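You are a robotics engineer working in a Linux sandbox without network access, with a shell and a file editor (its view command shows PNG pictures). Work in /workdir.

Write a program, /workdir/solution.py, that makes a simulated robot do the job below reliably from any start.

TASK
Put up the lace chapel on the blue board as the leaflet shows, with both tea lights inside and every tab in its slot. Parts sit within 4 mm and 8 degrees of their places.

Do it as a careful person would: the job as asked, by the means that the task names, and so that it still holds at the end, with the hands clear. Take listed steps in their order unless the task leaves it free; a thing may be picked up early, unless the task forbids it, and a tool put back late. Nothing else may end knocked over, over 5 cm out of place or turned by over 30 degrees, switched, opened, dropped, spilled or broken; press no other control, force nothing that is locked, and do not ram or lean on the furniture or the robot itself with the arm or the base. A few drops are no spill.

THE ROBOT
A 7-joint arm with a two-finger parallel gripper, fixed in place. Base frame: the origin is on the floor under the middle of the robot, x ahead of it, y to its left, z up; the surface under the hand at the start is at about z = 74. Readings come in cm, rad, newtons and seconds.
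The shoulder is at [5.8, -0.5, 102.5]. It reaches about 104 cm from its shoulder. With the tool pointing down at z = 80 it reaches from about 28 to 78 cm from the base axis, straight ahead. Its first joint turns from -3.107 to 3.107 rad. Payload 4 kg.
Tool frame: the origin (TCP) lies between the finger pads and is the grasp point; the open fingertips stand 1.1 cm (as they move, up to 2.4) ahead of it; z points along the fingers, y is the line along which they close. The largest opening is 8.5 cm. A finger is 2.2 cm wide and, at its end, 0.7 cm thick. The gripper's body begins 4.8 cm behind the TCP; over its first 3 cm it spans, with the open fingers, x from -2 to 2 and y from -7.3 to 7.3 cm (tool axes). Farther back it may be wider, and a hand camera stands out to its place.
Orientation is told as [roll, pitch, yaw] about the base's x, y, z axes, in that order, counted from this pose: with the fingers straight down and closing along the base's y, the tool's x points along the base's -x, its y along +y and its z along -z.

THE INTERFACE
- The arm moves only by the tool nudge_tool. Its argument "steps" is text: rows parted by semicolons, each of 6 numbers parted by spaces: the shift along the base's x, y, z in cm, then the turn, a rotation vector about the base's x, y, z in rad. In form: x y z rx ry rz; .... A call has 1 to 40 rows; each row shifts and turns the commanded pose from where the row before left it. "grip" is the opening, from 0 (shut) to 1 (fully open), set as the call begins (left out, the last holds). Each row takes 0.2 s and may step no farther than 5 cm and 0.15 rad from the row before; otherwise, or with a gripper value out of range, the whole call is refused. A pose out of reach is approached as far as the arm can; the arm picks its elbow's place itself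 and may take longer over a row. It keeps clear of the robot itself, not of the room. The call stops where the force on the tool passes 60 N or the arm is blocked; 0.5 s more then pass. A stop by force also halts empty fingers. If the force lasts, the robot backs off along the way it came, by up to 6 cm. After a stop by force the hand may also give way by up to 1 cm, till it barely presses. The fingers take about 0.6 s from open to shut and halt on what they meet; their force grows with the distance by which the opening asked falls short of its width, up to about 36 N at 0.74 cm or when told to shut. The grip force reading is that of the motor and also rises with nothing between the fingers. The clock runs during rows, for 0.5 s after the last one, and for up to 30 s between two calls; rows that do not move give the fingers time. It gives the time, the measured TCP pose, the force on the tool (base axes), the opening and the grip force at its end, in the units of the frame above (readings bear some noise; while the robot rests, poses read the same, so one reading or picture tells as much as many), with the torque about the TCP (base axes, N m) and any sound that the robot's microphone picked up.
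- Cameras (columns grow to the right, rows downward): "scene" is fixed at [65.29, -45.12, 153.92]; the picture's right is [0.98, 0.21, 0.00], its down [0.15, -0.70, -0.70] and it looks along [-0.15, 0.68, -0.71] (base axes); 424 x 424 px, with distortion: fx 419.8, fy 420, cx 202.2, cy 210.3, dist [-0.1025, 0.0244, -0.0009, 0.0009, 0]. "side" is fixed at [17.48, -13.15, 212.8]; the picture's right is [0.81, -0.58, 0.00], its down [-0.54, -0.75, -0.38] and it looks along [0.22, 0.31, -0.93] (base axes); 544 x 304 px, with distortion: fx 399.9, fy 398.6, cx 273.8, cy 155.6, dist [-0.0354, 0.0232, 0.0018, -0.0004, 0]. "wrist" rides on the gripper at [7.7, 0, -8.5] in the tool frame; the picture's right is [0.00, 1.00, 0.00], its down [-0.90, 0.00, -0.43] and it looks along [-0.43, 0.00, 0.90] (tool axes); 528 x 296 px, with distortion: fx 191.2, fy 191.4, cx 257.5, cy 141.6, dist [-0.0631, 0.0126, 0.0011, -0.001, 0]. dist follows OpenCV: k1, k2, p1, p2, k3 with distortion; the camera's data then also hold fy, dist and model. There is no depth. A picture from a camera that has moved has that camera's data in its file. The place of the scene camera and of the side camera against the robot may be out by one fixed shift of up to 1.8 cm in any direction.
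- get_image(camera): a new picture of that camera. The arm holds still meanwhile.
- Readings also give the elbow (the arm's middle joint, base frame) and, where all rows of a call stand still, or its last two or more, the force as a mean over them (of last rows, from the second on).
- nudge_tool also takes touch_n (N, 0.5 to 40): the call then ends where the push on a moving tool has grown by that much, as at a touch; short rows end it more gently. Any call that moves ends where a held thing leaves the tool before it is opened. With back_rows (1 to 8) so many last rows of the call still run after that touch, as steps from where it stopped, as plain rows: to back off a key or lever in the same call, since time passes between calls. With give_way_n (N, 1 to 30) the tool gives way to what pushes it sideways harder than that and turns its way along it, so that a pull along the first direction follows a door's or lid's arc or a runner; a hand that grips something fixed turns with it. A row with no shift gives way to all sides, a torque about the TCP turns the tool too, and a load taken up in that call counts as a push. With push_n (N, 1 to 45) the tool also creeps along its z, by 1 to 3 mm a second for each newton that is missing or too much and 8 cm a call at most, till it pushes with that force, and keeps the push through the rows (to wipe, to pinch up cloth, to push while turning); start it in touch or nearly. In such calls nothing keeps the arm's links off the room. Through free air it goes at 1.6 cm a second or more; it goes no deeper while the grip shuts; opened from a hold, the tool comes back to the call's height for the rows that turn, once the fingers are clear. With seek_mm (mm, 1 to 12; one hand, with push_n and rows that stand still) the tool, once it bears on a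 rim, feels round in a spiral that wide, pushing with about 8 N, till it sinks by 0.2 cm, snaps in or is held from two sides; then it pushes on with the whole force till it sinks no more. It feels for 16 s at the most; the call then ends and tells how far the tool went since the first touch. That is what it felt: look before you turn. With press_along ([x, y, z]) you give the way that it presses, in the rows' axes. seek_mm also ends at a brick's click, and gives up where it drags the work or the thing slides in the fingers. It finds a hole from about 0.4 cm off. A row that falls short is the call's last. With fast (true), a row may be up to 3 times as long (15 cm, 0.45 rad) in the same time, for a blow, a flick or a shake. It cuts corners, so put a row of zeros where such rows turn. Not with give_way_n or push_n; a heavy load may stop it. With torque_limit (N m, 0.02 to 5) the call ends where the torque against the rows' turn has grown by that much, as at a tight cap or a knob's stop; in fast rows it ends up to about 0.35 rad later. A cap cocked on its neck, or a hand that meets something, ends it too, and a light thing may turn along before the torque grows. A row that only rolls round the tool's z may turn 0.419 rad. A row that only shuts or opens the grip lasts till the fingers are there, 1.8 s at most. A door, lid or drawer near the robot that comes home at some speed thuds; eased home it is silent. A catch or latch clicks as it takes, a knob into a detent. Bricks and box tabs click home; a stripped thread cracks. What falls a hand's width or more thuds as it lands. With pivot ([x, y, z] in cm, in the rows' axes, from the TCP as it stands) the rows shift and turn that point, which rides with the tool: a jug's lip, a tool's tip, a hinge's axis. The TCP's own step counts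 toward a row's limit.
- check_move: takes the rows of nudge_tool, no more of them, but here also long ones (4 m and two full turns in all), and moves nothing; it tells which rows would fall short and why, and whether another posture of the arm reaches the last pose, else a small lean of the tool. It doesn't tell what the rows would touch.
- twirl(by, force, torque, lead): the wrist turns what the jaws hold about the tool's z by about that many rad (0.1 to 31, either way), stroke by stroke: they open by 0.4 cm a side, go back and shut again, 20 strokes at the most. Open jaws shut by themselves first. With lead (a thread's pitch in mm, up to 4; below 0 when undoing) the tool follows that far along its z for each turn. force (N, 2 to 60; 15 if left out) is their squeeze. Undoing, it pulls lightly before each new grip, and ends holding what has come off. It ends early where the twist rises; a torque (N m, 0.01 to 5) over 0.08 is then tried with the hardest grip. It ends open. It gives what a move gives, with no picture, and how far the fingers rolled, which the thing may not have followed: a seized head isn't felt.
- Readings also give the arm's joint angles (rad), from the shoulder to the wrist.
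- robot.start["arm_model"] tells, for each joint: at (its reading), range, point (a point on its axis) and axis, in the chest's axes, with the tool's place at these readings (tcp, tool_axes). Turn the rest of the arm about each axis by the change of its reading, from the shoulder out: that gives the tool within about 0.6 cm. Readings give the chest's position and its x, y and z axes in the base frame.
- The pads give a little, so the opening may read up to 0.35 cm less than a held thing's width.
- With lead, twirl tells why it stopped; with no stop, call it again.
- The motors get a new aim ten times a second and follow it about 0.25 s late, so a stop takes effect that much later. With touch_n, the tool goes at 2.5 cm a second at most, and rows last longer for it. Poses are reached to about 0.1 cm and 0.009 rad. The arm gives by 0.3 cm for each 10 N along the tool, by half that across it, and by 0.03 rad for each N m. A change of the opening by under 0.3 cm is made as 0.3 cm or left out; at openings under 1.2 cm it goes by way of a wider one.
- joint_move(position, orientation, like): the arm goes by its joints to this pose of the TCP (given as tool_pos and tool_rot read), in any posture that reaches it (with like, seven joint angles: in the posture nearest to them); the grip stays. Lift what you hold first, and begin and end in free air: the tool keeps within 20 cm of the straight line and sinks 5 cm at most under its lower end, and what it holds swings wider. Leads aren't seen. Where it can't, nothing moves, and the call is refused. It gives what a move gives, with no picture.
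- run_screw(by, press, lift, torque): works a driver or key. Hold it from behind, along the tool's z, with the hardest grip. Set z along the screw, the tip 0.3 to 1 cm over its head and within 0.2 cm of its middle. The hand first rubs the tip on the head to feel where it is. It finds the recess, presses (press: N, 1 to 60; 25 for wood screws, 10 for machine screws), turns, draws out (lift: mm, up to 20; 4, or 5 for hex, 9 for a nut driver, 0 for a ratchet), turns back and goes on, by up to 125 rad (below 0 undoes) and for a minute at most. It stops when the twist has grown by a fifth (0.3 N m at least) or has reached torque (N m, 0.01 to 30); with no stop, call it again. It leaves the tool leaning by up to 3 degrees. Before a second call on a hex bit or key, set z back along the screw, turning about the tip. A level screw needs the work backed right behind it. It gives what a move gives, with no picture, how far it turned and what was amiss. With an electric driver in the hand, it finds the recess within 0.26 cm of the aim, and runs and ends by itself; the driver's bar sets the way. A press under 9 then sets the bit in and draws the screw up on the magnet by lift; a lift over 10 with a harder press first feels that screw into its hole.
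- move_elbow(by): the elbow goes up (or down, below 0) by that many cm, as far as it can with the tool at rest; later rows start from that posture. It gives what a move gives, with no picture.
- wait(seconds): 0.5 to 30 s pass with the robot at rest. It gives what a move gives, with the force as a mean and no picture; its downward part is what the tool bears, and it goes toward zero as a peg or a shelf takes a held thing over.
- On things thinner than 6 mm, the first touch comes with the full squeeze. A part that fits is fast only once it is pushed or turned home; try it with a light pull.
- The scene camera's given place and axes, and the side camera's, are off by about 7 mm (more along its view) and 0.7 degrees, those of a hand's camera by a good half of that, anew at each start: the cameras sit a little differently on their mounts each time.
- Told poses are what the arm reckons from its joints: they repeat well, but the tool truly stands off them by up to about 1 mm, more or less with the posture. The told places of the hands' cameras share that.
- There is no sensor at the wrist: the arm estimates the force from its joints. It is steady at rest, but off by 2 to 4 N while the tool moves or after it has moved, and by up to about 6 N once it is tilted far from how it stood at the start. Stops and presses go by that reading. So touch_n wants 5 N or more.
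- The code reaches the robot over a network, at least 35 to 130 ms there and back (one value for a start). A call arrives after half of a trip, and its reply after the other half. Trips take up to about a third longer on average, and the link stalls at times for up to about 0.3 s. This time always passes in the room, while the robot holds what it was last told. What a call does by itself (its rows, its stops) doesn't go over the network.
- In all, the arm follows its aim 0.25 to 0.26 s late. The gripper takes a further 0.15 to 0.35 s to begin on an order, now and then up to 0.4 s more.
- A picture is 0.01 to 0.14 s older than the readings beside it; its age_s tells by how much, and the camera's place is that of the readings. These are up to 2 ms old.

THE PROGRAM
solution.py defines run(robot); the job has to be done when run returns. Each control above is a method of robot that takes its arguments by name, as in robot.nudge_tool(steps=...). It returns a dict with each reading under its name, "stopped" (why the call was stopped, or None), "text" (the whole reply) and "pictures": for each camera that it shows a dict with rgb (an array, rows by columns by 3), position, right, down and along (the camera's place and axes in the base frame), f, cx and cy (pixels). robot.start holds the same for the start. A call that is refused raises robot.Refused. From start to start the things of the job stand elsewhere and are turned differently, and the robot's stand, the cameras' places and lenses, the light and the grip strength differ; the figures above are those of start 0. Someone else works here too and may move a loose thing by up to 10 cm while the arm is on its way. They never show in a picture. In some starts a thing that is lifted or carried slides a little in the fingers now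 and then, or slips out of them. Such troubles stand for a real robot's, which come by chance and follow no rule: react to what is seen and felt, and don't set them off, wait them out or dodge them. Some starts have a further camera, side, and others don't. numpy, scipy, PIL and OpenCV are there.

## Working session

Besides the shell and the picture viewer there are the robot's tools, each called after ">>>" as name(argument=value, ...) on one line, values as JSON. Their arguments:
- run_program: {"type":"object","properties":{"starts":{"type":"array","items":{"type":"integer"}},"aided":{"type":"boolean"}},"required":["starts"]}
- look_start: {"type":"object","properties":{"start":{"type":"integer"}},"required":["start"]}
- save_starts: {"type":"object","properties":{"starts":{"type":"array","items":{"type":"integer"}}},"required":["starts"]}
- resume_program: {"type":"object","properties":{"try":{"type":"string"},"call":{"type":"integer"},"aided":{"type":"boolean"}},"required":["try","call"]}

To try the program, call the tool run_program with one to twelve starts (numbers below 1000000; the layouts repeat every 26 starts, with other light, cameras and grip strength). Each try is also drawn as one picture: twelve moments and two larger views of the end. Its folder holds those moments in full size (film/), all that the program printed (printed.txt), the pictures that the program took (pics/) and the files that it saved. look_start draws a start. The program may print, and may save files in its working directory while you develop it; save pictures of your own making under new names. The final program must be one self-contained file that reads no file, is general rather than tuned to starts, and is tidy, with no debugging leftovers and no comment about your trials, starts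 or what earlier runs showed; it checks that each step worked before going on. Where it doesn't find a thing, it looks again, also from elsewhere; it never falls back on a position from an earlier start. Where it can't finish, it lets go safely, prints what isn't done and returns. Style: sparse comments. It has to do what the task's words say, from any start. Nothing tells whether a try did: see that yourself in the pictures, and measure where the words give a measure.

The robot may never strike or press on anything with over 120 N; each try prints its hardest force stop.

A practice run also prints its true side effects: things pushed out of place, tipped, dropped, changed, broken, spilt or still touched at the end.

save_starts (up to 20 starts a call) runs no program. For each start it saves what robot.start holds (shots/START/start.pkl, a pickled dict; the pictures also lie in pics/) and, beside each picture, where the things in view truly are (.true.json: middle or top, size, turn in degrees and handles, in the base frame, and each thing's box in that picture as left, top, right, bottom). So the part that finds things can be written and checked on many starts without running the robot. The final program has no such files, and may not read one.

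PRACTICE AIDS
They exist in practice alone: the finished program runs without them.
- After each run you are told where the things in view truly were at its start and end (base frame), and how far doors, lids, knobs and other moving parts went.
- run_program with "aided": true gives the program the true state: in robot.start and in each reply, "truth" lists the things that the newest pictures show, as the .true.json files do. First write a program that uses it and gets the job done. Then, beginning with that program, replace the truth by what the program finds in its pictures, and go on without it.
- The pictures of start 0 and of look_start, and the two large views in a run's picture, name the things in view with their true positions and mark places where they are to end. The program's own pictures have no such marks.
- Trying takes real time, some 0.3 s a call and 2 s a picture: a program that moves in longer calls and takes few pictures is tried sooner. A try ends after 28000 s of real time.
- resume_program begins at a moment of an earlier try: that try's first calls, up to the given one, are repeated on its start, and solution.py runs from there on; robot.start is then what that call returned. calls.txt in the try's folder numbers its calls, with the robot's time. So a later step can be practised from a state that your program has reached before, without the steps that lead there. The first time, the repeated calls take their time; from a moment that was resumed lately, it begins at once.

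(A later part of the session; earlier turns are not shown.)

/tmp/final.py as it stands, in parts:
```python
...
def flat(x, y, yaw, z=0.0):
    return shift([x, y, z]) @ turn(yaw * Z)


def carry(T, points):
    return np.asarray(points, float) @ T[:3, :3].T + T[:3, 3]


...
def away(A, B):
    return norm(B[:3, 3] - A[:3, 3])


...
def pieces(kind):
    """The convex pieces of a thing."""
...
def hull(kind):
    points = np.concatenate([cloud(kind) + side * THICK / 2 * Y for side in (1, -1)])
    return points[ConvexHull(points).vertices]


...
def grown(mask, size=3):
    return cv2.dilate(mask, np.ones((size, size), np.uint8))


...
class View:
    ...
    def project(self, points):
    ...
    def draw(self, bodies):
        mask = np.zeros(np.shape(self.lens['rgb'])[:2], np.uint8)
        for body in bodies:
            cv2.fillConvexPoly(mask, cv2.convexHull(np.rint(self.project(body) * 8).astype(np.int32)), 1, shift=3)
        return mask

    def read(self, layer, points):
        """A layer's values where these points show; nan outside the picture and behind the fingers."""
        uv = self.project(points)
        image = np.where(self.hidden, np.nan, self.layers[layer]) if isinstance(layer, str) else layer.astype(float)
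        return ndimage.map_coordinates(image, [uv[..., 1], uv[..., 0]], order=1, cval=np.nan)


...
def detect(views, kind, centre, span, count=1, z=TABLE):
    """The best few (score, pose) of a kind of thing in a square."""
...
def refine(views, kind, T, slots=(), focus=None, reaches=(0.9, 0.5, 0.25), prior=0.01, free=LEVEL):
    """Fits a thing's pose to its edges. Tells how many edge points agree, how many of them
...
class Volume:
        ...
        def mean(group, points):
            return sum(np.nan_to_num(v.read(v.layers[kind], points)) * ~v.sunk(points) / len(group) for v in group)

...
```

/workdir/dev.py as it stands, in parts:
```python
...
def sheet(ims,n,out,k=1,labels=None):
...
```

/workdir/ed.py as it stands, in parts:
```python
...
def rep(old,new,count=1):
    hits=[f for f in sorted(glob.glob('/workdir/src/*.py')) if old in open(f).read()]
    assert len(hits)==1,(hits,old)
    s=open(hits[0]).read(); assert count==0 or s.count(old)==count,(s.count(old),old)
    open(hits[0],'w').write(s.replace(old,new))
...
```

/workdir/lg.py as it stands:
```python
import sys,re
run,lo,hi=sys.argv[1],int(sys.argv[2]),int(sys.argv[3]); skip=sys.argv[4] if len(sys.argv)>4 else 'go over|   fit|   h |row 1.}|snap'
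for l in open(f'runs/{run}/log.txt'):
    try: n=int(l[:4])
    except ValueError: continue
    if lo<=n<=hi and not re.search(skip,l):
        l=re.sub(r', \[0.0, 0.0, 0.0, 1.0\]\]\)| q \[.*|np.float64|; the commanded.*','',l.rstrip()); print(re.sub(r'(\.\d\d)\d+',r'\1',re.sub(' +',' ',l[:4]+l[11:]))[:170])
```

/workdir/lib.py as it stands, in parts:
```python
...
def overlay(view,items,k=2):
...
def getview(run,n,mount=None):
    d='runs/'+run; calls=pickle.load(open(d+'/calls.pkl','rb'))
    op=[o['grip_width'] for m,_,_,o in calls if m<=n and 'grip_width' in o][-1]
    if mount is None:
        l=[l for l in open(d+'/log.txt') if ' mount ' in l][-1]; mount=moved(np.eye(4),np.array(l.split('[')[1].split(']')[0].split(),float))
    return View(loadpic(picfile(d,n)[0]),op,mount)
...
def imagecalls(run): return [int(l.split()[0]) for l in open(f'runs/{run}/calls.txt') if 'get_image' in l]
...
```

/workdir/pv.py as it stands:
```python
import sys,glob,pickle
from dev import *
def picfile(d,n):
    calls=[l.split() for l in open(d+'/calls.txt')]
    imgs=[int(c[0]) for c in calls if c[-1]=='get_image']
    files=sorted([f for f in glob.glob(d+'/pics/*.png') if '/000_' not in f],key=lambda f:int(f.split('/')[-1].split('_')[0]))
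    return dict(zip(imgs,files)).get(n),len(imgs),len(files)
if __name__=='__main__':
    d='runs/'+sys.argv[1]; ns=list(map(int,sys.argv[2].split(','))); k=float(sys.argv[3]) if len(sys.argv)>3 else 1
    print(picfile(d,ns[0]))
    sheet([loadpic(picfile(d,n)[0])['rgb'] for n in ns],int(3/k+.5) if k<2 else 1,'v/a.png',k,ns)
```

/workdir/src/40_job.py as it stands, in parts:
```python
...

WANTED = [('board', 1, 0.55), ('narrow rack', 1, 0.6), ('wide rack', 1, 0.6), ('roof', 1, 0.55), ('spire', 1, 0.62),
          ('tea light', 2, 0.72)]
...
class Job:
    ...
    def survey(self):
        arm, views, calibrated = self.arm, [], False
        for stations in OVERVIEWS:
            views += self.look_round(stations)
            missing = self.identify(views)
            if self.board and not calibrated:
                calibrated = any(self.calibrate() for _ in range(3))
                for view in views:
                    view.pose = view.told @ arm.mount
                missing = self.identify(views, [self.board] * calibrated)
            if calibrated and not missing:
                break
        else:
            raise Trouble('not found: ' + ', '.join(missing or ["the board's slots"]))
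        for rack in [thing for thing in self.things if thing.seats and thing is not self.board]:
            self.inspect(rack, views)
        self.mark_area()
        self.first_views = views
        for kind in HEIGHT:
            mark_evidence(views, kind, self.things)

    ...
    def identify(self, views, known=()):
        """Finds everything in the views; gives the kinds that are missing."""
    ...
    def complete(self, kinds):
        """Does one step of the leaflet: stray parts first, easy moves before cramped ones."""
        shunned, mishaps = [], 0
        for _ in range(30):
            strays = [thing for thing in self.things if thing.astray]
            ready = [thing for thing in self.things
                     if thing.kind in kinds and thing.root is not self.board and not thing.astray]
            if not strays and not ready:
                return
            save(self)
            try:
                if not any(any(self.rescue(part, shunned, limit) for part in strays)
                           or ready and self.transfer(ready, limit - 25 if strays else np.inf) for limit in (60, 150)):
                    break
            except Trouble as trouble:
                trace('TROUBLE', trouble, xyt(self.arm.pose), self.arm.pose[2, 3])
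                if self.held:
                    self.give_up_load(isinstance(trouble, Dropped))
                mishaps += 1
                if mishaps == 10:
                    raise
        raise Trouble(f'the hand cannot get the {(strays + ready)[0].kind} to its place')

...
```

```bash
cd /workdir && cat src/20_vision.py
```

```text
# ---------------------------------------------------------------- seeing

FINGER_TINT = (1.04, 1, 0.96)


def ramp(value, low, high):
    return np.clip((value - low) / (high - low), 0, 1)


def grown(mask, size=3):
    return cv2.dilate(mask, np.ones((size, size), np.uint8))


def balanced(rgb, fingers):
    """The picture, scaled so that the commonest grey reads 1; the black fingers tell its tint roughly."""
    smooth = cv2.blur(rgb, (5, 5))
    black = smooth[fingers & (smooth.mean(-1) < 50)].sum(0) + 1
    pixels = smooth[::3, ::3].reshape(-1, 3)
    pixels = pixels[pixels.mean(1) >= min(55, pixels.mean())]
    tints, level = pixels / (pixels.mean(1, keepdims=True) + 1e-3), pixels.mean() + 1
    tint = 1 + 0.65 * (black / black.mean() - FINGER_TINT)
    for radius in (0.14, 0.1, 0.07, 0.05):
        near = norm(tints - tint, axis=1) < radius
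        if near.sum() > 200:
            tint, level = np.median(tints[near], 0), np.median(pixels[near].mean(1))
    return (rgb / tint / level).astype(np.float32)


class View:
    def __init__(self, picture, opening, mount):
        self.lens = picture
        self.told = shift(picture['position'])
        axes = np.array([picture['right'], picture['down'], picture['along']], float).T
        self.told[:3, :3] = Rotation.from_matrix(axes).as_matrix()
        self.pose = self.told @ mount
        tool = self.told @ inv(LENS)
        fingers = [carry(tool, body * [1, side, 1]) for body in finger_solids(opening) for side in (1, -1)]
        self.hidden = self.fingers = grown(self.draw(fingers), 9) > 0
        self.decks = self.draw([])
        r, g, b = np.moveaxis(balanced(np.asarray(picture['rgb'], np.float32), self.fingers), -1, 0)
        total = r + g + b + 0.1
        light, warm, rosy = total / 3, (r - b) / total, (r - g) / total
        yellow = ramp(warm, 0.07, 0.11) * ramp(rosy, 0.01, 0.03) * ramp(rosy, 0.2, 0.15)
        plain = ramp(abs(rosy), 0.05, 0.035) * ramp(warm, -0.06, -0.04)
        self.layers = {
            'r': r, 'g': g, 'b': b, 'light': light,
            'blue': ramp(warm, -0.05, -0.09), 'red': ramp(rosy - 2 * abs(g - b) / total, 0.04, 0.25),
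            'green': ramp(rosy, -0.06, -0.12) * ramp((g - b) / total, 0.04, 0.1),
            'yellow': yellow, 'gold': yellow * ramp(warm, 0.21, 0.27),
            'pale': plain * ramp(warm, 0.13, 0.1) * ramp(light, 1.15, 1.55),
            'grey': plain * ramp(warm, 0.06, 0.03) * ramp(light, 1.45, 1.2) * ramp(light, 0.35, 0.5)}
        self.layers['red'] = cv2.morphologyEx(self.layers['red'], cv2.MORPH_CLOSE, np.ones((5, 5), np.uint8))

    def hide(self, bodies):
        self.hidden = self.fingers | (grown(self.draw(bodies)) > 0)

    def sunk(self, points):
        """Which of the points lie behind one of the decks that have been marked in this view."""
        low = points[..., 2] < TABLE + DECK - 0.1
        low[low] = self.read(self.decks, points[low]) > 0.5
        return low

    def project(self, points):
        local = (points - self.pose[:3, 3]) @ self.pose[:3, :3]
        x, y = np.moveaxis(np.clip(local[..., :2] / np.maximum(local[..., 2:], 1e-3), -3, 3), -1, 0)
        lens = self.lens
        k1, k2, p1, p2, k3 = lens.get('dist', [0] * 5)
        rr = np.minimum(x * x + y * y, 4)
        gain = 1 + rr * (k1 + rr * (k2 + rr * k3))
        u = x * gain + 2 * p1 * x * y + p2 * (rr + 2 * x * x)
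        v = y * gain + 2 * p2 * x * y + p1 * (rr + 2 * y * y)
        return np.stack([u * lens['f'] + lens['cx'], v * lens.get('fy', lens['f']) + lens['cy']], -1)

    def draw(self, bodies):
        mask = np.zeros(np.shape(self.lens['rgb'])[:2], np.uint8)
        for body in bodies:
            cv2.fillConvexPoly(mask, cv2.convexHull(np.rint(self.project(body) * 8).astype(np.int32)), 1, shift=3)
        return mask

    def read(self, layer, points):
        """A layer's values where these points show; nan outside the picture and behind the fingers."""
        uv = self.project(points)
        image = np.where(self.hidden, np.nan, self.layers[layer]) if isinstance(layer, str) else layer.astype(float)
        return ndimage.map_coordinates(image, [uv[..., 1], uv[..., 0]], order=1, cval=np.nan)


@lru_cache(None)
def template(kind):
    """Groups of (layer, weight, points) that tell how a thing looks."""
    if kind in PLATES:
        x, y = PLATES[kind]
        colour = 'blue' if kind == 'board' else 'yellow'
        ring = [dotted(rectangle(x + d, y + d, DECK), 2.5)[0] for d in (-0.6, -2.5, 1.2)]
        groups = [(colour, 0.7, ring[0]), (colour, 0.3, ring[1]), (colour, -0.7, ring[2])]
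        for name, layer, z in (('fence', 'gold', 3.2), ('fir', 'green', 4.5)):
            spots = [(sx, d, z) for k, sx, _, _ in SEATS[kind] if k == name and kind != 'board' for d in (-0.7, 0.7)]
            if spots:
                groups += [(layer, 0.3, np.array(spots)), (layer, -0.3, np.array(spots) * [-1, 1, 1])]
        return groups
    if kind == 'leaflet':
        def frame(x, y):
            return on_leaflet(np.array([(a * x, b * y, 0) for a, b in product(np.linspace(-1, 1, 9), repeat=2)
                                        if max(abs(a), abs(b)) == 1]))
        return [('pale', 1, frame(19.8, 14.2)), ('pale', -0.7, frame(22, 16.4))]
    if kind == 'tea light':
        return [('pale', 0.7, circle(1.25, 1.8, 8)), ('pale', -0.7, circle(2.9, 1.8, 12)),
                ('grey', 0.3, circle(3.2, 1.8, 12))]
    if kind == 'roof':
        inner = np.r_[dotted(rectangle(5.9, 4.3, 0.6), 3)[0], dotted(rectangle(5.9, 0.9, 4), 4)[0]]
        outer = np.r_[dotted(rectangle(7.3, 5.6, 0.6), 3)[0], rectangle(7.3, 3, 4)]
    else:
        inner = np.r_[dotted(rectangle(2.9, 2.9, 0.6), 2)[0], rectangle(1.2, 1.2, 4)]
        outer = np.r_[dotted(rectangle(4.2, 4.2, 0.6), 2)[0], dotted(rectangle(3.3, 3.3, 4), 3.3)[0]]
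    return [('red', 1, inner), ('red', -0.8, outer)]


def search(views, groups, centre, span, cell, yaws, z=TABLE):
    """Matches a template all over a square; gives the best score, its yaw and the place of every cell."""
    pad = int(max(norm(points[:, :2], axis=1).max() for _, _, points in groups) / cell) + 2
    n = int(span / cell)
    grid = np.stack(np.meshgrid(*[np.arange(-n - pad, n + pad + 1) * cell] * 2, [0.0], indexing='ij'), -1)[:, :, 0]
    grid = grid + [centre[0], centre[1], z]

    @lru_cache(None)
    def plane(layer, height):
        values = np.array([view.read(layer, grid + height * Z) for view in views])
        mean = (np.nansum(values, 0) + 0.003) / (np.isfinite(values).sum(0) + 0.01)
        return mean.astype(np.float32)

    scores = np.zeros((len(yaws), 2 * n + 1, 2 * n + 1), np.float32)
    for score, yaw in zip(scores, yaws):
        for layer, weight, points in groups:
            cells = np.rint(carry(turn(yaw * Z), points)[:, :2] / cell).astype(int) + pad
            score += weight / len(points) * sum(plane(layer, round(height, 1))[i:i + 2 * n + 1, j:j + 2 * n + 1]
                                                for (i, j), height in zip(cells, points[:, 2]))
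    return scores.max(0), np.asarray(yaws)[scores.argmax(0)], grid[pad:-pad, pad:-pad]


def detect(views, kind, centre, span, count=1, z=TABLE):
    """The best few (score, pose) of a kind of thing in a square."""
    period = {'tea light': 0.01, 'spire': PI / 2, 'roof': PI, 'board': PI}.get(kind, 2 * PI)
    cell = 0.5 if kind in ('tea light', 'spire') else 1
    scores, yaws, grid = search(views, template(kind), centre, span, cell, np.arange(0, period, 0.07), z)
    found = []
    for _ in range(count):
        best = np.unravel_index(scores.argmax(), scores.shape)
        scores[norm(grid - grid[best], axis=-1) < (30 if kind == 'leaflet' else 3)] = -1
        fine, yaw, place = search(views, template(kind), grid[best], 1.5, cell / 3,
                                  yaws[best] + np.linspace(-0.06, 0.06, 7), z)
        best = np.unravel_index(fine.argmax(), fine.shape)
        found.append((float(fine[best]), flat(*place[best][:2], yaw[best], z)))
    return sorted(found, key=lambda item: -item[0])


class Marks:
    """Points of a thing's edges, and the rays along which one view saw them."""

    def __init__(self, view, points, tangents, seen, visible, good, weight=1.0):
        good = good & visible
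        self.view, self.points, self.tangents, self.expected = view, points[good], tangents[good], tangents[visible]
        self.rays = unit(carry(inv(view.pose), seen[good]))
        self.weights = np.full(good.sum(), weight)

    def misfit(self, T, camera=None):
        camera = inv(T) @ (self.view.pose if camera is None else camera)
        normals = unit(np.cross(self.rays @ camera[:3, :3].T, self.tangents))
        return ((self.points - camera[:3, 3]) * normals).sum(1)


def profiles(view, layer, points, tangents, across, offsets, length=0.3):
    grid = (points[:, None, None] + across[:, None, None] * offsets[:, None, None]
            + tangents[:, None, None] * np.linspace(-length, length, 5)[:, None])
    return view.read(layer, grid).mean(-1)


def edge_marks(view, T, points, tangents, across, reach, layer, gate, weight=1.0):
    """Finds where a layer falls most steeply on the way out across each edge point."""
    spots, along, across = carry(T, points), tangents @ T[:3, :3].T, across @ T[:3, :3].T
    offsets = np.arange(-reach - 0.3, reach + 0.31, 0.04)
    values = profiles(view, layer, spots, along, across, offsets, 0.2)
    whole = np.isfinite(values).all(1)
    values = np.nan_to_num(values)
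    fall = -ndimage.gaussian_filter1d(values, 1.5, order=1, mode='nearest')
    rows, k = np.arange(len(points)), fall[:, 7:-7].argmax(1) + 7
    before, peak, after = fall[rows, k - 1], fall[rows, k], fall[rows, k + 1]
    offset = offsets[k] + 0.02 * np.clip((after - before) / (2 * peak - before - after + 1e-9), -1, 1)
    seen = spots + across * offset[:, None]
    good = ((peak >= np.maximum(before, after)) & (values[rows, k + 6] < 0.85 * values[rows, k - 6])
            & (view.read(view.layers[gate], seen - 0.35 * across) > 0.5))
    return Marks(view, points, tangents, seen, whole, good, weight)


def slot_marks(view, T, seats, reach, layer='b', gate='blue'):
    """Finds the middle lines of a plate's empty slots."""
    lines = [dotted(carry(seat.local, [(side * PANELS[seat.kind][0][0], 0, TAB) for side in (-1, 1)]), 0.6, False, 0.5)
             for seat in seats]
    points, tangents = map(np.concatenate, zip(*lines))
    spots, along = carry(T, points), tangents @ T[:3, :3].T
    across = np.cross(along, Z)
    offsets = np.linspace(-reach - 0.3, reach + 0.3, 45)
    values = profiles(view, layer, spots, along, across, offsets)
    dark = np.nan_to_num(1 - values / (np.linspace(values[:, :3].mean(1), values[:, -3:].mean(1), 45).T + 1e-6))
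    depth = dark.max(1)
    weights = np.clip(dark - 0.3 * depth[:, None], 1e-9, None)
    seen = spots + across * (weights @ offsets / weights.sum(1))[:, None]
    sides = profiles(view, gate, spots, along, across, offsets[[0, -1]])
    return Marks(view, points, tangents, seen, np.isfinite(values).all(1), (depth > 0.25) & (sides > 0.5).all(1))


def slot_end_marks(view, T, seats, reach, layer, gate):
    points = np.array([carry(seat.local, (side * (PANELS[seat.kind][0][0] + PLAY), 0, TAB))
                       for seat in seats for side in (-1, 1)])
    inward = np.array([-side * seat.local[:3, 0] for seat in seats for side in (-1, 1)])
    return edge_marks(view, T, points, np.cross(Z, inward), inward, reach, layer, gate)


def silhouette(view, T, kind):
    """Points of a part's silhouette, with the direction along it and the way out at each."""
    bodies = pieces(kind)
    hulls = [body[cv2.convexHull(view.project(carry(T, body)).astype(np.float32), returnPoints=False)[:, 0]]
             for body in bodies]
    points, tangents = map(np.concatenate, zip(*[dotted(corners, 0.6, trim=0.3) for corners in hulls]))
    across = unit(np.cross(tangents, points - (inv(T) @ view.pose)[:3, 3]))
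    rim = view.read(view.draw([carry(T, body) for body in bodies]), carry(T, points + 0.3 * across)) < 0.5
    return points[rim], tangents[rim], across[rim]


def find_marks(view, kind, T, reach, slots=()):
    if kind in ('roof', 'spire'):
        return [edge_marks(view, T, *silhouette(view, T, kind), reach, 'red', 'red')]
    if kind in PANELS or kind == 'tea light' and T[2, 2] < 0.98:
        return [rim_marks(view, T, kind, reach)]
    if kind == 'tea light':
        outward = circle(1, 0, 32)
        return [edge_marks(view, T, circle(1.8, 1.8, 32), np.cross(Z, outward), outward, reach, 'r', 'light')]
    points, tangents = dotted(rectangle(*PLATES[kind], DECK), 0.7, trim=0.6)
    colours = ('b', 'blue') if kind == 'board' else ('r', 'yellow')
    marks = [edge_marks(view, T, points, tangents, np.cross(tangents, Z), reach, *colours, 0.3)]
    return marks + [find(view, T, slots, min(reach, 0.6), *colours) for find in (slot_marks, slot_end_marks) if slots]


def spread(tangents):
    return tangents[:, :2].T @ tangents[:, :2]


Fit = namedtuple('Fit', 'pose count support share')
LEVEL, ANY = (0, 1, 5), range(6)  # the ways in which a pose may change


def refine(views, kind, T, slots=(), focus=None, reaches=(0.9, 0.5, 0.25), prior=0.01, free=LEVEL):
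    """Fits a thing's pose to its edges. Tells how many edge points agree, how many of them
    in the least sure direction, and what share that is of those in sight."""
    free = np.eye(6)[[i for i in free if (kind, i) != ('tea light', 5)]]
    x, stiffness = np.zeros(len(free)), prior * np.diag(free @ np.repeat([1, 150 if kind in PLATES else 5], 3))

    def pose(x):
        return T @ moved(np.eye(4), x @ free)

    def misfit(x):
        U = pose(x)
        return np.concatenate([m.misfit(U) for m in marks])

    for reach in reaches:
        marks = [m for view in views for m in find_marks(view, kind, pose(x), reach, slots)]
        weights = np.concatenate([m.weights if focus is None else m.weights / (1 + norm(m.points - focus, axis=1) / 6)
                                  for m in marks])
        for scale in np.geomspace(reach, reach / 4, 5):
            error = misfit(x)
            trust = weights / np.sqrt(1 + (error / scale) ** 4)
            slope = np.array([(misfit(x + 1e-4 * e) - error) / 1e-4 * trust for e in np.eye(len(x))])
            x -= np.linalg.solve(slope @ slope.T + stiffness, slope @ (error * trust) + stiffness @ x)
    agree = np.concatenate([m.tangents for m in marks])[abs(misfit(x)) < 0.6 * reach]
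    expected = spread(np.concatenate([m.expected for m in marks]))
    share = eigvalsh(spread(agree) + np.eye(2), expected + np.eye(2))[0]
    return Fit(pose(x), len(agree), eigvalsh(spread(agree))[0], share)


def calibrate(views, T, slots):
    """Fits the camera's error on its mount, and the board's pose, to views of the board's slots.
    Also tells what share of the slots' points agree with the result."""
    x = np.zeros(9)

    def mount(x):
        return shift(x[3:6]) @ turn(x[6:])

    for reaches in ((1.5, 0.9, 0.5, 0.25), (0.5, 0.25), (0.25,)):
        marks = []
        for view in views:
            view.pose = view.told @ mount(x)
            seen = refine([view], 'board', T @ flat(*x[:3]), slots, reaches=reaches, free=(0, 1, 2, 5)).pose
            marks += find_marks(view, 'board', seen, 0.25, slots)[1:]
        fit = least_squares(lambda x: np.concatenate([m.misfit(T @ flat(*x[:3]), m.view.told @ mount(x)) for m in marks]
                                                     + [x[3:6] / 20, x[6:] * 2]), x, loss='soft_l1', f_scale=0.03)
        x = fit.x
    return (abs(fit.fun) < 0.05).sum() / (50 + sum(len(m.expected) for m in marks)), mount(x), T @ flat(*x[:3])
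```

```bash
cd /workdir && cat lib.py sv.py pr.py; ls runs/033_start389/pics | head -20
```

```text
import glob,time,pickle,json,sys
exec(compile(''.join(open(f).read() for f in sorted(glob.glob('/workdir/src/[0-8]*.py'))),'solution_src','exec'))
from dev import sheet,truth,start,loadpic
np.set_printoptions(precision=3,suppress=True,linewidth=200)
def xyt(T): return np.r_[T[:2,3],np.degrees(np.arctan2(T[1,0],T[0,0]))].round(2)
def overlay(view,items,k=2):
    im=cv2.resize(np.ascontiguousarray(view.lens['rgb']),None,fx=k,fy=k,interpolation=cv2.INTER_CUBIC)
    for kind,T in items:
        L=[rectangle(*PLATES[kind],DECK),np.array([[0,0,DECK],[5,0,DECK]])] if kind in PLATES else [on_leaflet(rectangle(20.5,14.85,0)),rectangle(20.5,12.5,0)+11.1*Y] if kind=='leaflet' else [circle(1.8,1.8)] if kind=='tea light' else [outline(kind)] if kind in PANELS else pieces(kind)
        for l in L:
            uv=(view.project(carry(T,dotted(l,1)[0]))+.5)*k-.5
            cv2.polylines(im,[np.rint(uv*8).astype(np.int32)],True,(0,255,0),1,cv2.LINE_AA,3)
    c=cv2.findContours(cv2.resize(view.hidden.astype(np.uint8),None,fx=k,fy=k),cv2.RETR_LIST,cv2.CHAIN_APPROX_NONE)[0]; cv2.drawContours(im,c,-1,(255,0,255),1)
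    return im
from pv import picfile
def P(r): return shift(r['tool_pos']) @ turn(Rotation.from_euler('xyz', r['tool_rot']).as_rotvec()) @ DOWN
def getview(run,n,mount=None):
    d='runs/'+run; calls=pickle.load(open(d+'/calls.pkl','rb'))
    op=[o['grip_width'] for m,_,_,o in calls if m<=n and 'grip_width' in o][-1]
    if mount is None:
        l=[l for l in open(d+'/log.txt') if ' mount ' in l][-1]; mount=moved(np.eye(4),np.array(l.split('[')[1].split(']')[0].split(),float))
    return View(loadpic(picfile(d,n)[0]),op,mount)
def orthov(view,o,u,v,ur,vr,res):
    a,b=np.meshgrid(np.arange(ur[0],ur[1],1/res),np.arange(vr[1],vr[0],-1/res))
    uv=view.project(np.array(o)+a[...,None]*np.array(u)+b[...,None]*np.array(v)).astype(np.float32)
    from dev import grid
    return grid(cv2.remap(view.lens['rgb'],uv[...,0],uv[...,1],cv2.INTER_CUBIC),ur,vr,res)
def imagecalls(run): return [int(l.split()[0]) for l in open(f'runs/{run}/calls.txt') if 'get_image' in l]
def showmarks(view,kind,T,slots=(),reach=.25,k=4,half=60):
    im=cv2.resize(np.ascontiguousarray(view.lens['rgb']),None,fx=k,fy=k,interpolation=cv2.INTER_CUBIC)
    if kind in('roof','spire'):
        for b in pieces(kind):
            cv2.polylines(im,[cv2.convexHull(np.rint(((view.project(carry(T,b))+.5)*k-.5)*8).astype(np.int32))],True,(255,255,0),1,cv2.LINE_AA,3)
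    for m in find_marks(view,kind,T,reach,slots):
        for p,e in zip((view.project(carry(T,m.points))+.5)*k-.5,m.misfit(T)): cv2.circle(im,tuple(np.rint(p).astype(int)),2,(0,255,0) if abs(e)<.15 else (0,0,255),-1)
    c=np.rint(view.project(carry(T,[0,0,2.]))*k).astype(int); im=np.pad(im,((half*k,)*2,(half*k,)*2,(0,0)))
    return im[c[1]:c[1]+2*half*k,c[0]:c[0]+2*half*k]
from cs import *
ims=[]; half=int(sys.argv[2]) if len(sys.argv)>2 else 65; k=110/half; mode=sys.argv[3] if len(sys.argv)>3 else 'oe'
for run,n in eval(sys.argv[1]):
    c=case(run if isinstance(run,str) else f'*_start{run}',n); s,T=solve(c); print(c.n,c.kind,'%.2f'%s,T[:3,3],T[:3,2],[(t['centre'],t['tilt'],t['foot_top_z']) for t in truths(c)] if c.kind in PANELS else '')
    V=c.views[-8:]; V=V[::2]+V[1:4:2]; p=carry(T,cloud(c.kind).mean(0))
    if 'o' in mode: ims+=[over(v,c.kind,T,half,k) for v in V]
    if 'r' in mode: ims+=[crop(v,p,half,k) for v in V]
    if 'e' in mode: ims+=[crop(v,p,half,k,ev(v)) for v in V]
sheet(ims,6,'v/a.png',1,['']*len(ims))
from cs import *
for run,n in eval(sys.argv[1]):
    c=case(run if isinstance(run,str) else f'*_start{run}',n); s,T=solve(c); U=grounded(c.kind,T,c.others); c.part.local=U; j=c.job
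    print(run,n,c.kind,'%.2f'%s,'%.0f'%np.degrees(np.arccos(U[2,2].clip(-1,1))),'at',carry(inv(j.board.pose)@U,middle(c.kind)).round(1),end=' ')
    if j.settle(c.part): print('settled'); continue
    t0=time.time(); R=j.rests(c.kind,c.others); STATE['echo']=1; g,pl,tw=plan_rescue(c.part,R,c.others,[]); STATE['echo']=len(sys.argv)>2
    if g.cost>50:
        t0=time.time(); k,*st=plan_slide(c.part,c.others,j.area,[]); STATE['echo']=0
        print('   slide %.0f %.0fs'%(k,time.time()-t0),lies_flat(c.part),st and (gap(inv(j.board.pose)@st[0],inv(j.board.pose)@st[-1]).round(1),st[0][:3,2]))
        if st:
            c.part.local=st[-1]@inv(st[0])@U; STATE['echo']=1; plan_rescue(c.part,R,c.others,[])
    STATE['echo']=0
000_scene.json
000_scene.png
000_side.json
000_side.png
000_wrist.json
000_wrist.png
004_wrist.json
004_wrist.png
006_wrist.json
006_wrist.png
010_wrist.json
010_wrist.png
012_wrist.json
012_wrist.png
015_wrist.json
015_wrist.png
017_wrist.json
017_wrist.png
020_wrist.json
020_wrist.png
```

```bash
cd /workdir && rm -f v/a.png; cat > t15.py <<'E'
from lib import *
run='033_start389'
ns=imagecalls(run); print(ns[:24])
ns=[n for n in ns if n<14 or 33<n<46]
views=[getview(run,n) for n in ns]
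T=flat(58.7,62.4,np.radians(29),74)
sheet([overlay(v,[('roof',T)],1) for v in views],3,'v/a.png',1,[str(n) for n in ns])
E
python3 t15.py; grep -n "roof" runs/032_start389/log.txt | cut -c1-200 | head
```

```text
[3, 5, 7, 9, 11, 13, 15, 18, 20, 22, 24, 27, 29, 32, 35, 37, 39, 41, 43, 45, 47, 49, 52, 54]
4:  13   23.5 roof [(0.53, [58.0, 62.0, 32.66]), (0.52, [59.67, 63.0, 23.49])]
12:  30   48.4 roof [(0.55, [58.33, 62.33, 32.66]), (0.52, [60.67, 63.33, 23.49])]
15:  30   48.4 [('board', [59.91, 23.13, -124.52]), ('leaflet', [82.0, 39.33, -36.28]), ('leaflet', [19.67, 88.0, -44.87]), ('narrow rack', [44.54, 39.01, 44.62]), ('wide rack', [75.18, 2.17, 46.65]),
278: 362  475.2 == roof [58.47 62.66 28.46] to [3.9 2.8 0. ] grasp [-0.5  0.   7.7] lean 23 cost 1.8
280: 364  478.9 sight roof n 55 support 12.6 share 1.00 [58.62 62.84 28.81] moved [0.22 0.08 0.35]
281: 366  480.7 sight roof n 49 support 12.1 share 1.00 [58.6  62.81 28.75] moved [-0.04 -0.01 -0.06]
283: 370  484.7 sight roof n 59 support 12.1 share 1.00 [58.62 62.83 29.15] moved [0.03 0.   0.4 ]
290: 380  499.2 SET roof left 0.41
292: 384  503.4 sight roof n 46 support 12.1 share 0.96 [59.85 18.27 55.38] moved [-0.13 -0.04 -0.14]
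293: 384  503.4 CHECK roof [0.15 0.04 0.  ] [ 0.   0.  -0.2]
```

View /workdir/v/a.png

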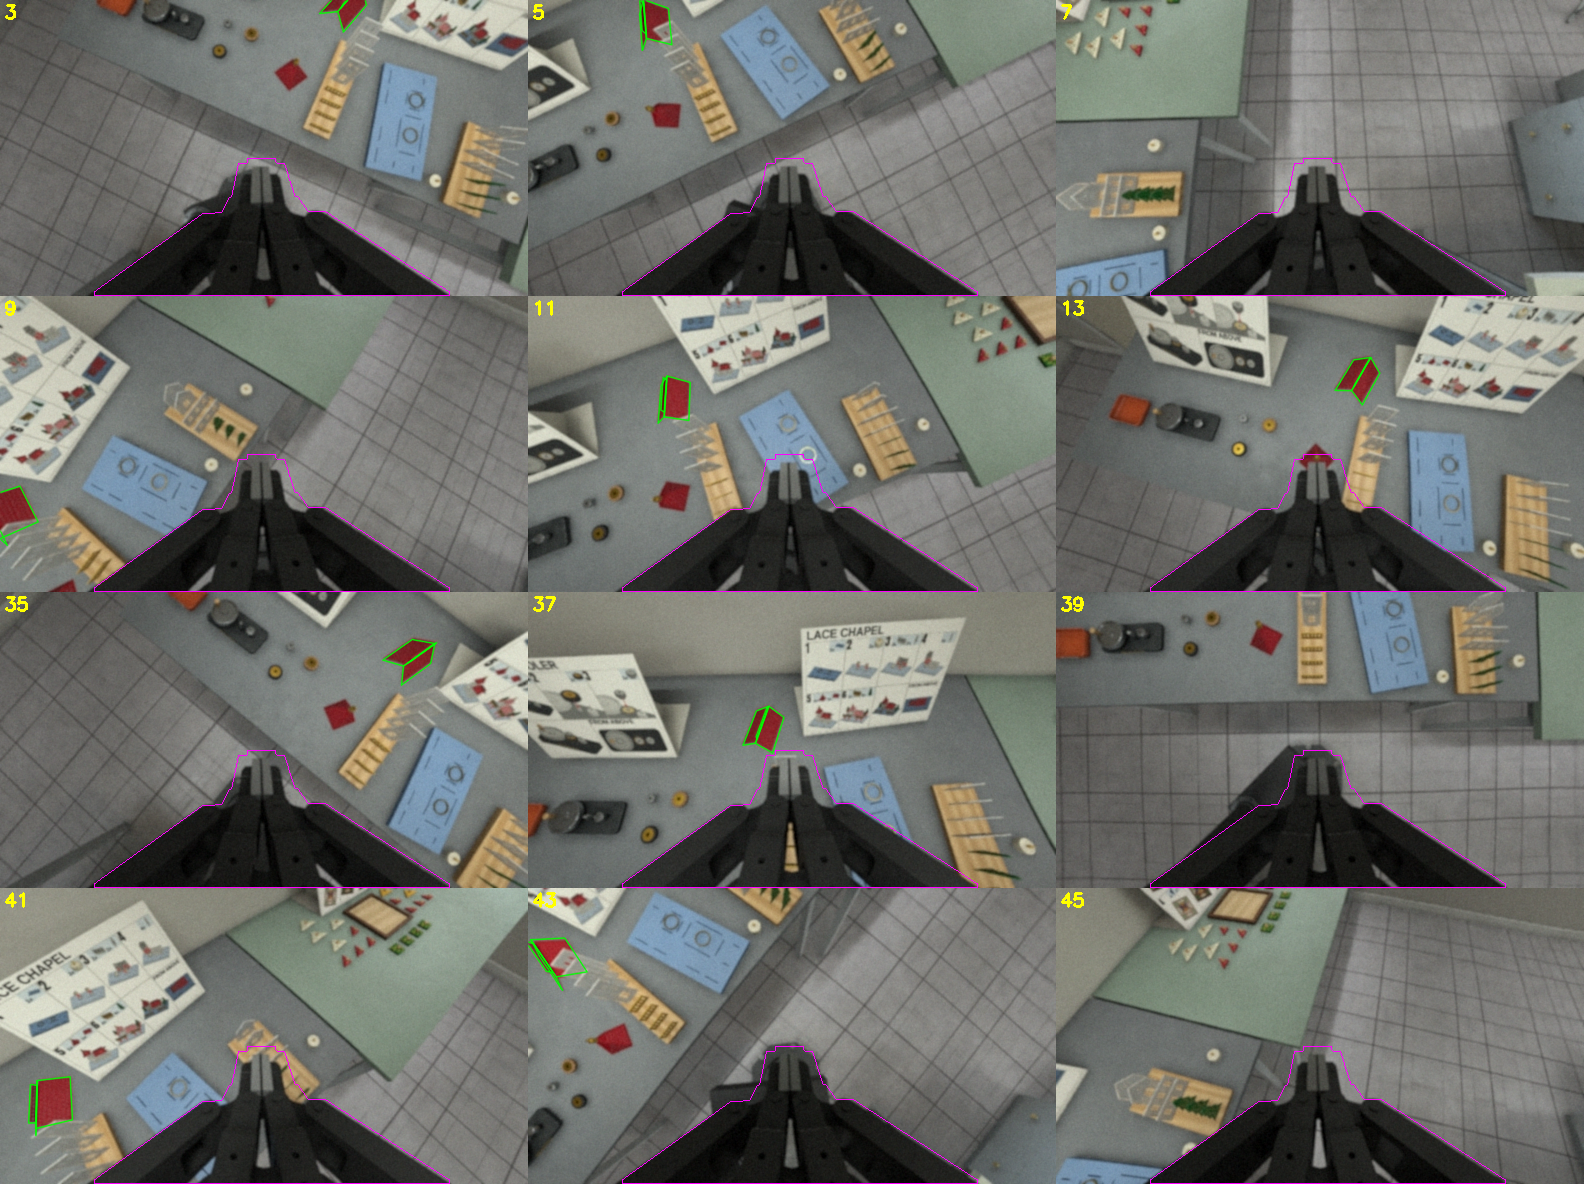

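```bash
cd /workdir && ls -d runs/*/pics | wc -l; cat > t15.py <<'E'
from lib import *
import os
def fill(views,kind,T):
    out=[]
    for v in views:
        m=v.draw([carry(T,b) for b in pieces(kind)])
        uv=v.project(carry(T,hull(kind)))
        if not np.isfinite(v.read('red',carry(T,hull(kind)))).all(): continue
        ring=(grown(m,9)>0)&(m==0)
        out.append(v.layers['red'][m>0].mean()-v.layers['red'][ring].mean())
    return np.round(np.median(out),2) if out else 0, len(out)
for d in sorted(glob.glob('runs/*/pics')):
    run=d.split('/')[1]
    try: views=[getview(run,n) for n in imagecalls(run) if n<14]
    except Exception as e: continue
    s=run
    for kind in('roof','spire'):
        c=detect(views,kind,(40,0),85,5); o=[]
        for sc,T in c:
            if any(away(T,U)<6 for U in o): continue
            o.append(T); f=refine(views,kind,T)
            s+=' | %s %.2f n%d sh%.2f f%.2f/%d'%(kind[0],sc,f.count,f.share,*fill(views,kind,f.pose))
            if len(o)==2: break
    print(s,flush=True)
E
python3 t15.py
```

```text
39
023_start112 | r 0.95 n197 sh0.98 f0.94/2 | r 0.47 n22 sh0.13 f0.25/1 | s 0.86 n89 sh0.92 f0.86/2 | s 0.66 n40 sh0.15 f0.43/2
023_start113 | r 0.84 n493 sh0.88 f0.93/6 | r 0.39 n45 sh0.14 f0.33/2 | s 0.85 n142 sh0.93 f0.90/2 | s 0.58 n90 sh0.10 f0.42/6
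023_start114 | r 0.66 n259 sh0.66 f0.91/2 | r 0.34 n33 sh0.18 f0.36/1 | s 0.89 n47 sh0.47 f0.82/1 | s 0.58 n105 sh0.27 f0.37/2
023_start115 | r 0.85 n357 sh0.96 f0.93/3 | s 0.87 n132 sh0.83 f0.87/2 | s 0.60 n52 sh0.15 f0.39/3
023_start116 | r 0.76 n345 sh0.87 f0.92/4 | s 0.90 n89 sh0.73 f0.87/2 | s 0.61 n65 sh0.16 f0.54/4
023_start117 | r 0.85 n408 sh0.92 f0.94/4 | r 0.36 n55 sh0.14 f0.30/2 | s 0.87 n143 sh0.90 f0.88/2 | s 0.60 n92 sh0.20 f0.36/4
023_start118 | r 0.67 n286 sh0.66 f0.92/2 | s 0.88 n51 sh0.53 f0.84/1 | s 0.57 n88 sh0.16 f0.34/2
023_start119 | r 0.89 n404 sh0.87 f0.93/2 | r 0.43 n38 sh0.12 f0.26/2 | s 0.91 n76 sh0.61 f0.85/2 | s 0.58 n83 sh0.09 f0.37/4
023_start120 | r 0.80 n331 sh0.65 f0.92/4 | r 0.38 n32 sh0.16 f0.28/2 | s 0.86 n50 sh0.50 f0.81/1 | s 0.57 n73 sh0.13 f0.47/4
023_start121 | r 0.72 n273 sh0.70 f0.87/4 | r 0.44 n30 sh0.07 f0.26/4 | s 0.85 n181 sh0.73 f0.88/4 | s 0.60 n72 sh0.15 f0.57/3
023_start122 | r 0.82 n278 sh0.69 f0.91/4 | r 0.33 n15 sh0.03 f0.25/3 | s 0.85 n134 sh0.56 f0.87/3 | s 0.56 n29 sh0.11 f0.42/3
023_start123 | r 0.82 n323 sh0.80 f0.94/4 | s 0.84 n191 sh0.86 f0.89/2 | s 0.59 n42 sh0.09 f0.48/4
024_start124 | r 0.75 n292 sh0.81 f0.93/3 | s 0.81 n102 sh0.70 f0.91/2 | s 0.62 n45 sh0.13 f0.52/3
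024_start125 | r 0.83 n334 sh0.90 f0.93/3 | s 0.78 n151 sh0.83 f0.86/2 | s 0.59 n81 sh0.16 f0.55/4
024_start127 | r 0.80 n234 sh0.77 f0.91/3 | s 0.84 n196 sh0.77 f0.92/4 | s 0.59 n61 sh0.15 f0.49/3
024_start128 | r 0.83 n478 sh0.91 f0.93/4 | r 0.35 n44 sh0.10 f0.33/2 | s 0.80 n154 sh0.84 f0.86/2 | s 0.57 n91 sh0.18 f0.35/5
024_start129 | r 0.59 n223 sh0.61 f0.92/2 | s 0.85 n169 sh0.64 f0.91/3 | s 0.63 n65 sh0.16 f0.54/2
024_start130 | r 0.81 n297 sh0.89 f0.94/3 | r 0.37 n37 sh0.13 f0.40/2 | s 0.87 n127 sh0.87 f0.90/2 | s 0.59 n67 sh0.16 f0.57/3
024_start132 | r 0.81 n335 sh0.84 f0.93/3 | s 0.89 n105 sh0.88 f0.87/2 | s 0.55 n40 sh0.07 f0.45/4
024_start133 | r 0.81 n305 sh0.82 f0.89/4 | r 0.43 n28 sh0.06 f0.05/4 | s 0.84 n191 sh0.74 f0.88/4 | s 0.60 n44 sh0.12 f0.48/4
024_start134 | r 0.83 n296 sh0.63 f0.93/2 | r 0.37 n35 sh0.15 f0.19/1 | s 0.88 n68 sh0.66 f0.84/2 | s 0.58 n83 sh0.16 f0.46/4
024_start135 | r 0.84 n314 sh0.84 f0.92/4 | r 0.51 n52 sh0.18 f0.25/2 | s 0.77 n121 sh0.54 f0.85/2 | s 0.59 n54 sh0.11 f0.49/4
030_start126 | r 0.74 n168 sh0.21 f0.88/3 | r 0.40 n28 sh0.09 f0.16/2 | s 0.86 n53 sh0.39 f0.83/2 | s 0.52 n32 sh0.03 f0.34/4
030_start333 | r 0.78 n295 sh0.73 f0.91/3 | s 0.80 n86 sh0.47 f0.83/2 | s 0.58 n74 sh0.14 f0.54/4
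030_start344 | r 0.79 n263 sh0.60 f0.88/4 | s 0.83 n201 sh0.75 f0.89/4 | s 0.58 n43 sh0.11 f0.48/3
033_start300 | r 0.85 n383 sh0.89 f0.94/2 | s 0.89 n91 sh0.85 f0.89/2 | s 0.57 n96 sh0.13 f0.38/5
033_start303 | r 0.74 n282 sh0.69 f0.83/3 | r 0.43 n36 sh0.09 f0.26/4 | s 0.85 n186 sh0.68 f0.88/4 | s 0.59 n60 sh0.11 f0.56/3
033_start323 | r 0.84 n357 sh0.96 f0.94/3 | s 0.83 n131 sh0.80 f0.88/2 | s 0.61 n63 sh0.08 f0.46/3
033_start330 | r 0.81 n236 sh0.59 f0.90/4 | s 0.85 n107 sh0.47 f0.85/3 | s 0.57 n49 sh0.08 f0.51/3
033_start333 | r 0.72 n310 sh0.79 f0.92/3 | s 0.80 n87 sh0.50 f0.84/2 | s 0.59 n46 sh0.09 f0.48/4
033_start338 | r 0.79 n298 sh0.86 f0.93/3 | s 0.82 n106 sh0.70 f0.86/2 | s 0.58 n70 sh0.17 f0.54/3
033_start344 | r 0.80 n278 sh0.71 f0.88/4 | s 0.84 n217 sh0.84 f0.90/4 | s 0.59 n60 sh0.14 f0.56/3
033_start347 | r 0.75 n309 sh0.50 f0.89/6 | r 0.38 n46 sh0.15 f0.29/2 | s 0.86 n84 sh0.39 f0.79/2 | s 0.58 n94 sh0.11 f0.43/6
033_start353 | r 0.84 n272 sh0.63 f0.91/2 | r 0.45 n40 sh0.15 f0.25/2 | s 0.90 n54 sh0.42 f0.82/2 | s 0.57 n55 sh0.05 f0.47/4
033_start357 | r 0.80 n240 sh0.56 f0.91/4 | s 0.82 n142 sh0.58 f0.88/3 | s 0.58 n35 sh0.06 f0.51/4
033_start366 | r 0.79 n335 sh0.84 f0.94/3 | r 0.31 n29 sh0.16 f0.36/2 | s 0.88 n117 sh0.90 f0.89/2 | s 0.56 n62 sh0.08 f0.48/4
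033_start389 | r 0.54 n148 sh0.31 f0.88/2 | r 0.37 n57 sh0.09 f0.26/3 | s 0.86 n103 sh0.42 f0.83/3 | s 0.61 n73 sh0.16 f0.53/2
```

```bash
cd /workdir && cat ed.py cs.py; python3 - <<'E'
from ed import *
f='src/40_job.py'
rep(f,"""('wide rack', 1, 0.6), ('roof', 1, 0.55), ('spire', 1, 0.62),""","""('wide rack', 1, 0.6), ('spire', 1, 0.68), ('roof', 1, 0.42),""")
rep(f,"""            missing = self.identify(views)
""","""            missing = self.identify(views, [self.board] * calibrated)
""")
rep(f,"for _ in range(30):","for _ in range(50):")
E
python3 lg.py 033_start366 488 720 | cut -c1-190
```

```text
import glob
def rep(old,new,count=1):
    hits=[f for f in sorted(glob.glob('/workdir/src/*.py')) if old in open(f).read()]
    assert len(hits)==1,(hits,old)
    s=open(hits[0]).read(); assert count==0 or s.count(old)==count,(s.count(old),old)
    open(hits[0],'w').write(s.replace(old,new))
def between(a,b,new):
    hits=[f for f in sorted(glob.glob('/workdir/src/*.py')) if a in open(f).read()]
    assert len(hits)==1,(hits,a)
    s=open(hits[0]).read(); i=s.index(a); j=s.index(b,i+1) if b else len(s)
    open(hits[0],'w').write(s[:i]+new+s[j:])
from dd import *
def case(run,n):
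    run=glob.glob(f'runs/{run}')[0]
    cs=pickle.load(open(f'{run}/cases.pkl','rb')); k=max(m for m in cs if m<=n); d=cs[k]; c=Case(); c.n=k; c.run=run[5:]
    j=Job.__new__(Job); j.arm=Arm.__new__(Arm); j.held=None; restore(j,d); c.job=j; q=d['case']
    c.part=j.things[q['part']]; c.kind=c.part.kind; c.others=[t for t in j.things if t is not c.part]; c.centre=q['centre']; c.hints=q['hints']; c.ns=q['views']; c.views=[]
    for m in c.ns:
        if not glob.glob(f'{run}/view{m}.pkl'): c.views.append(getview(c.run,m,j.arm.mount)); continue
        p=pickle.load(open(f'{run}/view{m}.pkl','rb')); p['rgb']=cv2.imdecode(p['rgb'],1); c.views.append(View(p,p['opening'],j.arm.mount))
    return c
def solve(c): return find_fallen(c.views,[],c.kind,c.others,c.centre,18,c.hints[:1])
def ev(v): return np.repeat((v.layers[[k for k in HEIGHT if k in v.layers][0]]*127+128).clip(0,255).astype(np.uint8)[...,None],3,2)
def prep(c): mark_evidence(c.views,c.kind,c.others)
def truths(c):
    calls=pickle.load(open(f'runs/{c.run}/calls.pkl','rb')); key=c.kind.split()[0]
    ts={tuple(t['centre']):t for n,a,k,o in calls if n in c.ns[-8:] for t in o.get('truth',[]) if key in t['name']}
    known=[carry(t.pose,[0,0,HEIGHT[c.kind]/2]) for t in c.others if t.kind==c.kind]
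    return [t for t in ts.values() if all(norm(p-t['centre'])>0.5 for p in known)]
 488 CHECK tall wall [0. 0. 0.] [0. 0. 0.]
 488 plan cost 0.3
 488 == roof [40.86 51.61 34.24] to [3.9 2.8 0. ] grasp [ 0. -0. 7.5] lean 0 cost 0.1
 490 sight roof n 83 support 19.7 share 1.00 [40.9 51.72 33.99] moved [ 0.09 0.07 -0.24]
 492 sight roof n 61 support 12.6 share 1.00 [40.96 51.71 33.97] moved [ 0.04 -0.04 -0.02]
 495 gripped 0.24 [ 0.02 -0.04 0.04 0.00 -0.00 0.00] [0.3 0.4 0.4]
 496 sight roof n 68 support 12.6 share 1.00 [41.01 51.61 34.24] moved [-0.01 -0.11 0.27]
 500 FORCED roof [61.76, 11.58, 102.0] 0.0
 500 TROUBLE the part left the tool [61.76 11.58 54.81] 102.0
 521 sight board n 531 support 204.0 share 0.59 [ 61.39 10.41 -122.53] moved [ 0.03 -0.06 -0.05]
 521 others [([61.39, 10.41, -122.53], [531.0, 204.0, 0.59]), ([61.39, 10.41, -122.53], [531.0, 204.0, 0.59]), ([62.34, 11.92, -122.52], [247.0, 0.0, 0.0]), ([59.06, 6.77
 521 sight wide rack n 555 support 248.0 share 0.97 [74.27 -8.97 40.39] moved [0.04 0. 0.06]
 521 sight spire n 265 support 89.2 share 0.81 [42.89 16.85 39.99] moved [0.01 0.04 0.07]
 521 FOUND 1.72 ('roof', [[0.30, 0.71, -0.62, 57.78], [0.95, -0.24, 0.18, 21.27], [-0.02, -0.65, -0.75, 79.39]
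 538 sight board n 1081 support 447.0 share 1.00 [ 61.4 10.39 -122.56] moved [ 0.01 0.02 -0.03]
 538 sight narrow rack n 1076 support 361.0 share 0.99 [39.69 31.11 45.08] moved [-0.1 -0.03 0.02]
 538 sight spire n 600 support 228.3 share 0.89 [42.91 16.86 39.93] moved [ 0.02 -0. -0.06]
 538 FOUND 1.69 ('roof', [[0.30, 0.72, -0.62, 57.76], [0.95, -0.24, 0.18, 21.28], [-0.02, -0.64, -0.76, 79.41]
 538 RESCUE cost 18.0 = pick 6.9 (own 6.0) put 3.1 then 8.0 w (0.25, 1.3) at [ 0. 5. -0.] dir [ 0. -0.71 0.71] to table table
 543 gripped 0.24 [ 0.05 -0.05 0.10 0.00 -0. 0.00] [1.1 0.3 0.8]
 546 !! {'stopped': 'stopped in row 4: the held thing left the tool
 546 TROUBLE the part left the tool [ 54.17 22.54 -107.81] 91.7
 565 sight board n 490 support 212.0 share 0.99 [ 61.4 10.38 -122.49] moved [0.01 0.01 0.07]
 565 sight narrow rack n 625 support 210.0 share 0.99 [39.69 31.09 45.04] moved [-0.02 -0.01 -0.04]
 565 sight spire n 264 support 104.9 share 0.85 [42.91 16.86 39.93] moved [-0. -0. -0.]
 565 FOUND 1.73 ('roof', [[0.30, 0.71, -0.63, 57.53], [0.95, -0.24, 0.17, 21.45], [-0.02, -0.65, -0.75, 79.40]
 565 RESCUE cost 26.0 = pick 14.9 (own 6.0) put 3.1 then 8.0 w (0.25, 1.3) at [ 0. 5. -0.] dir [ 0. -0.71 0.71] to table table
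 570 gripped 0.24 [-0.00 -0.06 0.02 0.00 -0.00 0.00] [0.2 0.4 0.8]
 582 SET table left -0.22
 603 sight narrow rack n 506 support 151.0 share 0.84 [39.71 31.13 45.08] moved [0.05 0.01 0.04]
 603 FOUND 1.80 ('roof', [[0.03, -0.59, 0.80, 45.45], [-0.99, -0.12, -0.04, 48.62], [0.12, -0.79, -0.59, 78.82]
 603 RESCUE cost 17.2 = pick 6.1 (own 6.0) put 3.1 then 8.0 w (0.25, 1.3) at [ 0. 5. -0.] dir [ 0. -0.71 0.71] to table table
 608 gripped 0.24 [ 0.01 -0.00 0.01 -0.00 0. 0. ] [0. 1.2 0.7]
 620 SET table left -0.19
 641 sight board n 463 support 191.0 share 0.63 [ 61.4 10.37 -122.6 ] moved [ 0.01 0.01 -0.11]
 641 others [([61.4, 10.37, -122.6], [462.0, 191.0, 0.63]), ([61.4, 10.37, -122.6], [462.0, 191.0, 0.63]), ([63.46, 9.07, -122.52], [267.0, 129.0, 0.27]), ([61.4, 10.37, 
 641 sight narrow rack n 529 support 175.0 share 1.00 [39.7 31.08 45.04] moved [-0.04 -0.03 -0.04]
 641 sight spire n 327 support 129.5 share 0.87 [42.9 16.83 39.99] moved [-0.03 -0.02 0.06]
 641 FOUND 1.68 ('roof', [[0.69, 0.27, 0.66, 54.74], [0.72, -0.27, -0.63, 22.87], [0.00, 0.92, -0.38, 78.64]
 641 RESCUE cost 17.4 = pick 6.3 (own 6.0) put 3.1 then 8.0 w (0.25, 1.3) at [ 0. 5. -0.] dir [ 0. -0.71 0.71] to table table
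 646 gripped 0.24 [-0.02 0.04 0.03 -0.00 -0.00 -0.00] [-0.4 0.4 -0.3]
 659 SET table left -0.22
 680 sight narrow rack n 507 support 154.0 share 0.85 [39.71 31.12 45.14] moved [0.03 0.02 0.1 ]
 680 FOUND 1.78 ('roof', [[0.04, -0.59, 0.80, 45.46], [-0.99, -0.12, -0.04, 48.67], [0.12, -0.79, -0.59, 78.83]
 680 RESCUE cost 25.2 = pick 14.1 (own 6.0) put 3.1 then 8.0 w (0.25, 1.3) at [ 0. 5. -0.] dir [ 0. -0.71 0.71] to table table
 685 gripped 0.24 [-0.02 -0.00 0.04 0.00 0.00 -0.00] [0.7 0.4 1. ]
 697 SET table left -0.19
 718 sight board n 460 support 190.0 share 0.63 [ 61.4 10.39 -122.55] moved [-0.01 -0.01 0.05]
 718 others [([61.4, 10.39, -122.55], [460.0, 190.0, 0.63]), ([61.4, 10.39, -122.55], [460.0, 190.0, 0.63]), ([62.8, 9.25, -130.54], [164.0, 36.0, 0.18]), ([61.4, 10.39, 
 718 sight narrow rack n 529 support 175.0 share 1.00 [39.7 31.09 45.01] moved [-0.03 -0.02 -0.13]
 718 sight spire n 329 support 129.8 share 0.86 [42.9 16.84 40.02] moved [0.01 0.01 0.03]
 718 FOUND 1.66 ('roof', [[0.67, 0.28, 0.68, 54.99], [0.74, -0.27, -0.61, 22.72], [0.01, 0.91, -0.39, 78.60]
 718 RESCUE cost 25.4 = pick 14.3 (own 6.0) put 3.1 then 8.0 w (0.25, 1.3) at [ 0. 5. -0.] dir [ 0. -0.71 0.71] to table tableTraceback (most recent call last):
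  File "<stdin>", line 3, in <module>
  File "/workdir/ed.py", line 4, in rep
    assert len(hits)==1,(hits,old)
           ^^^^^^^^^^^^
AssertionError: ([], 'src/40_job.py')
```

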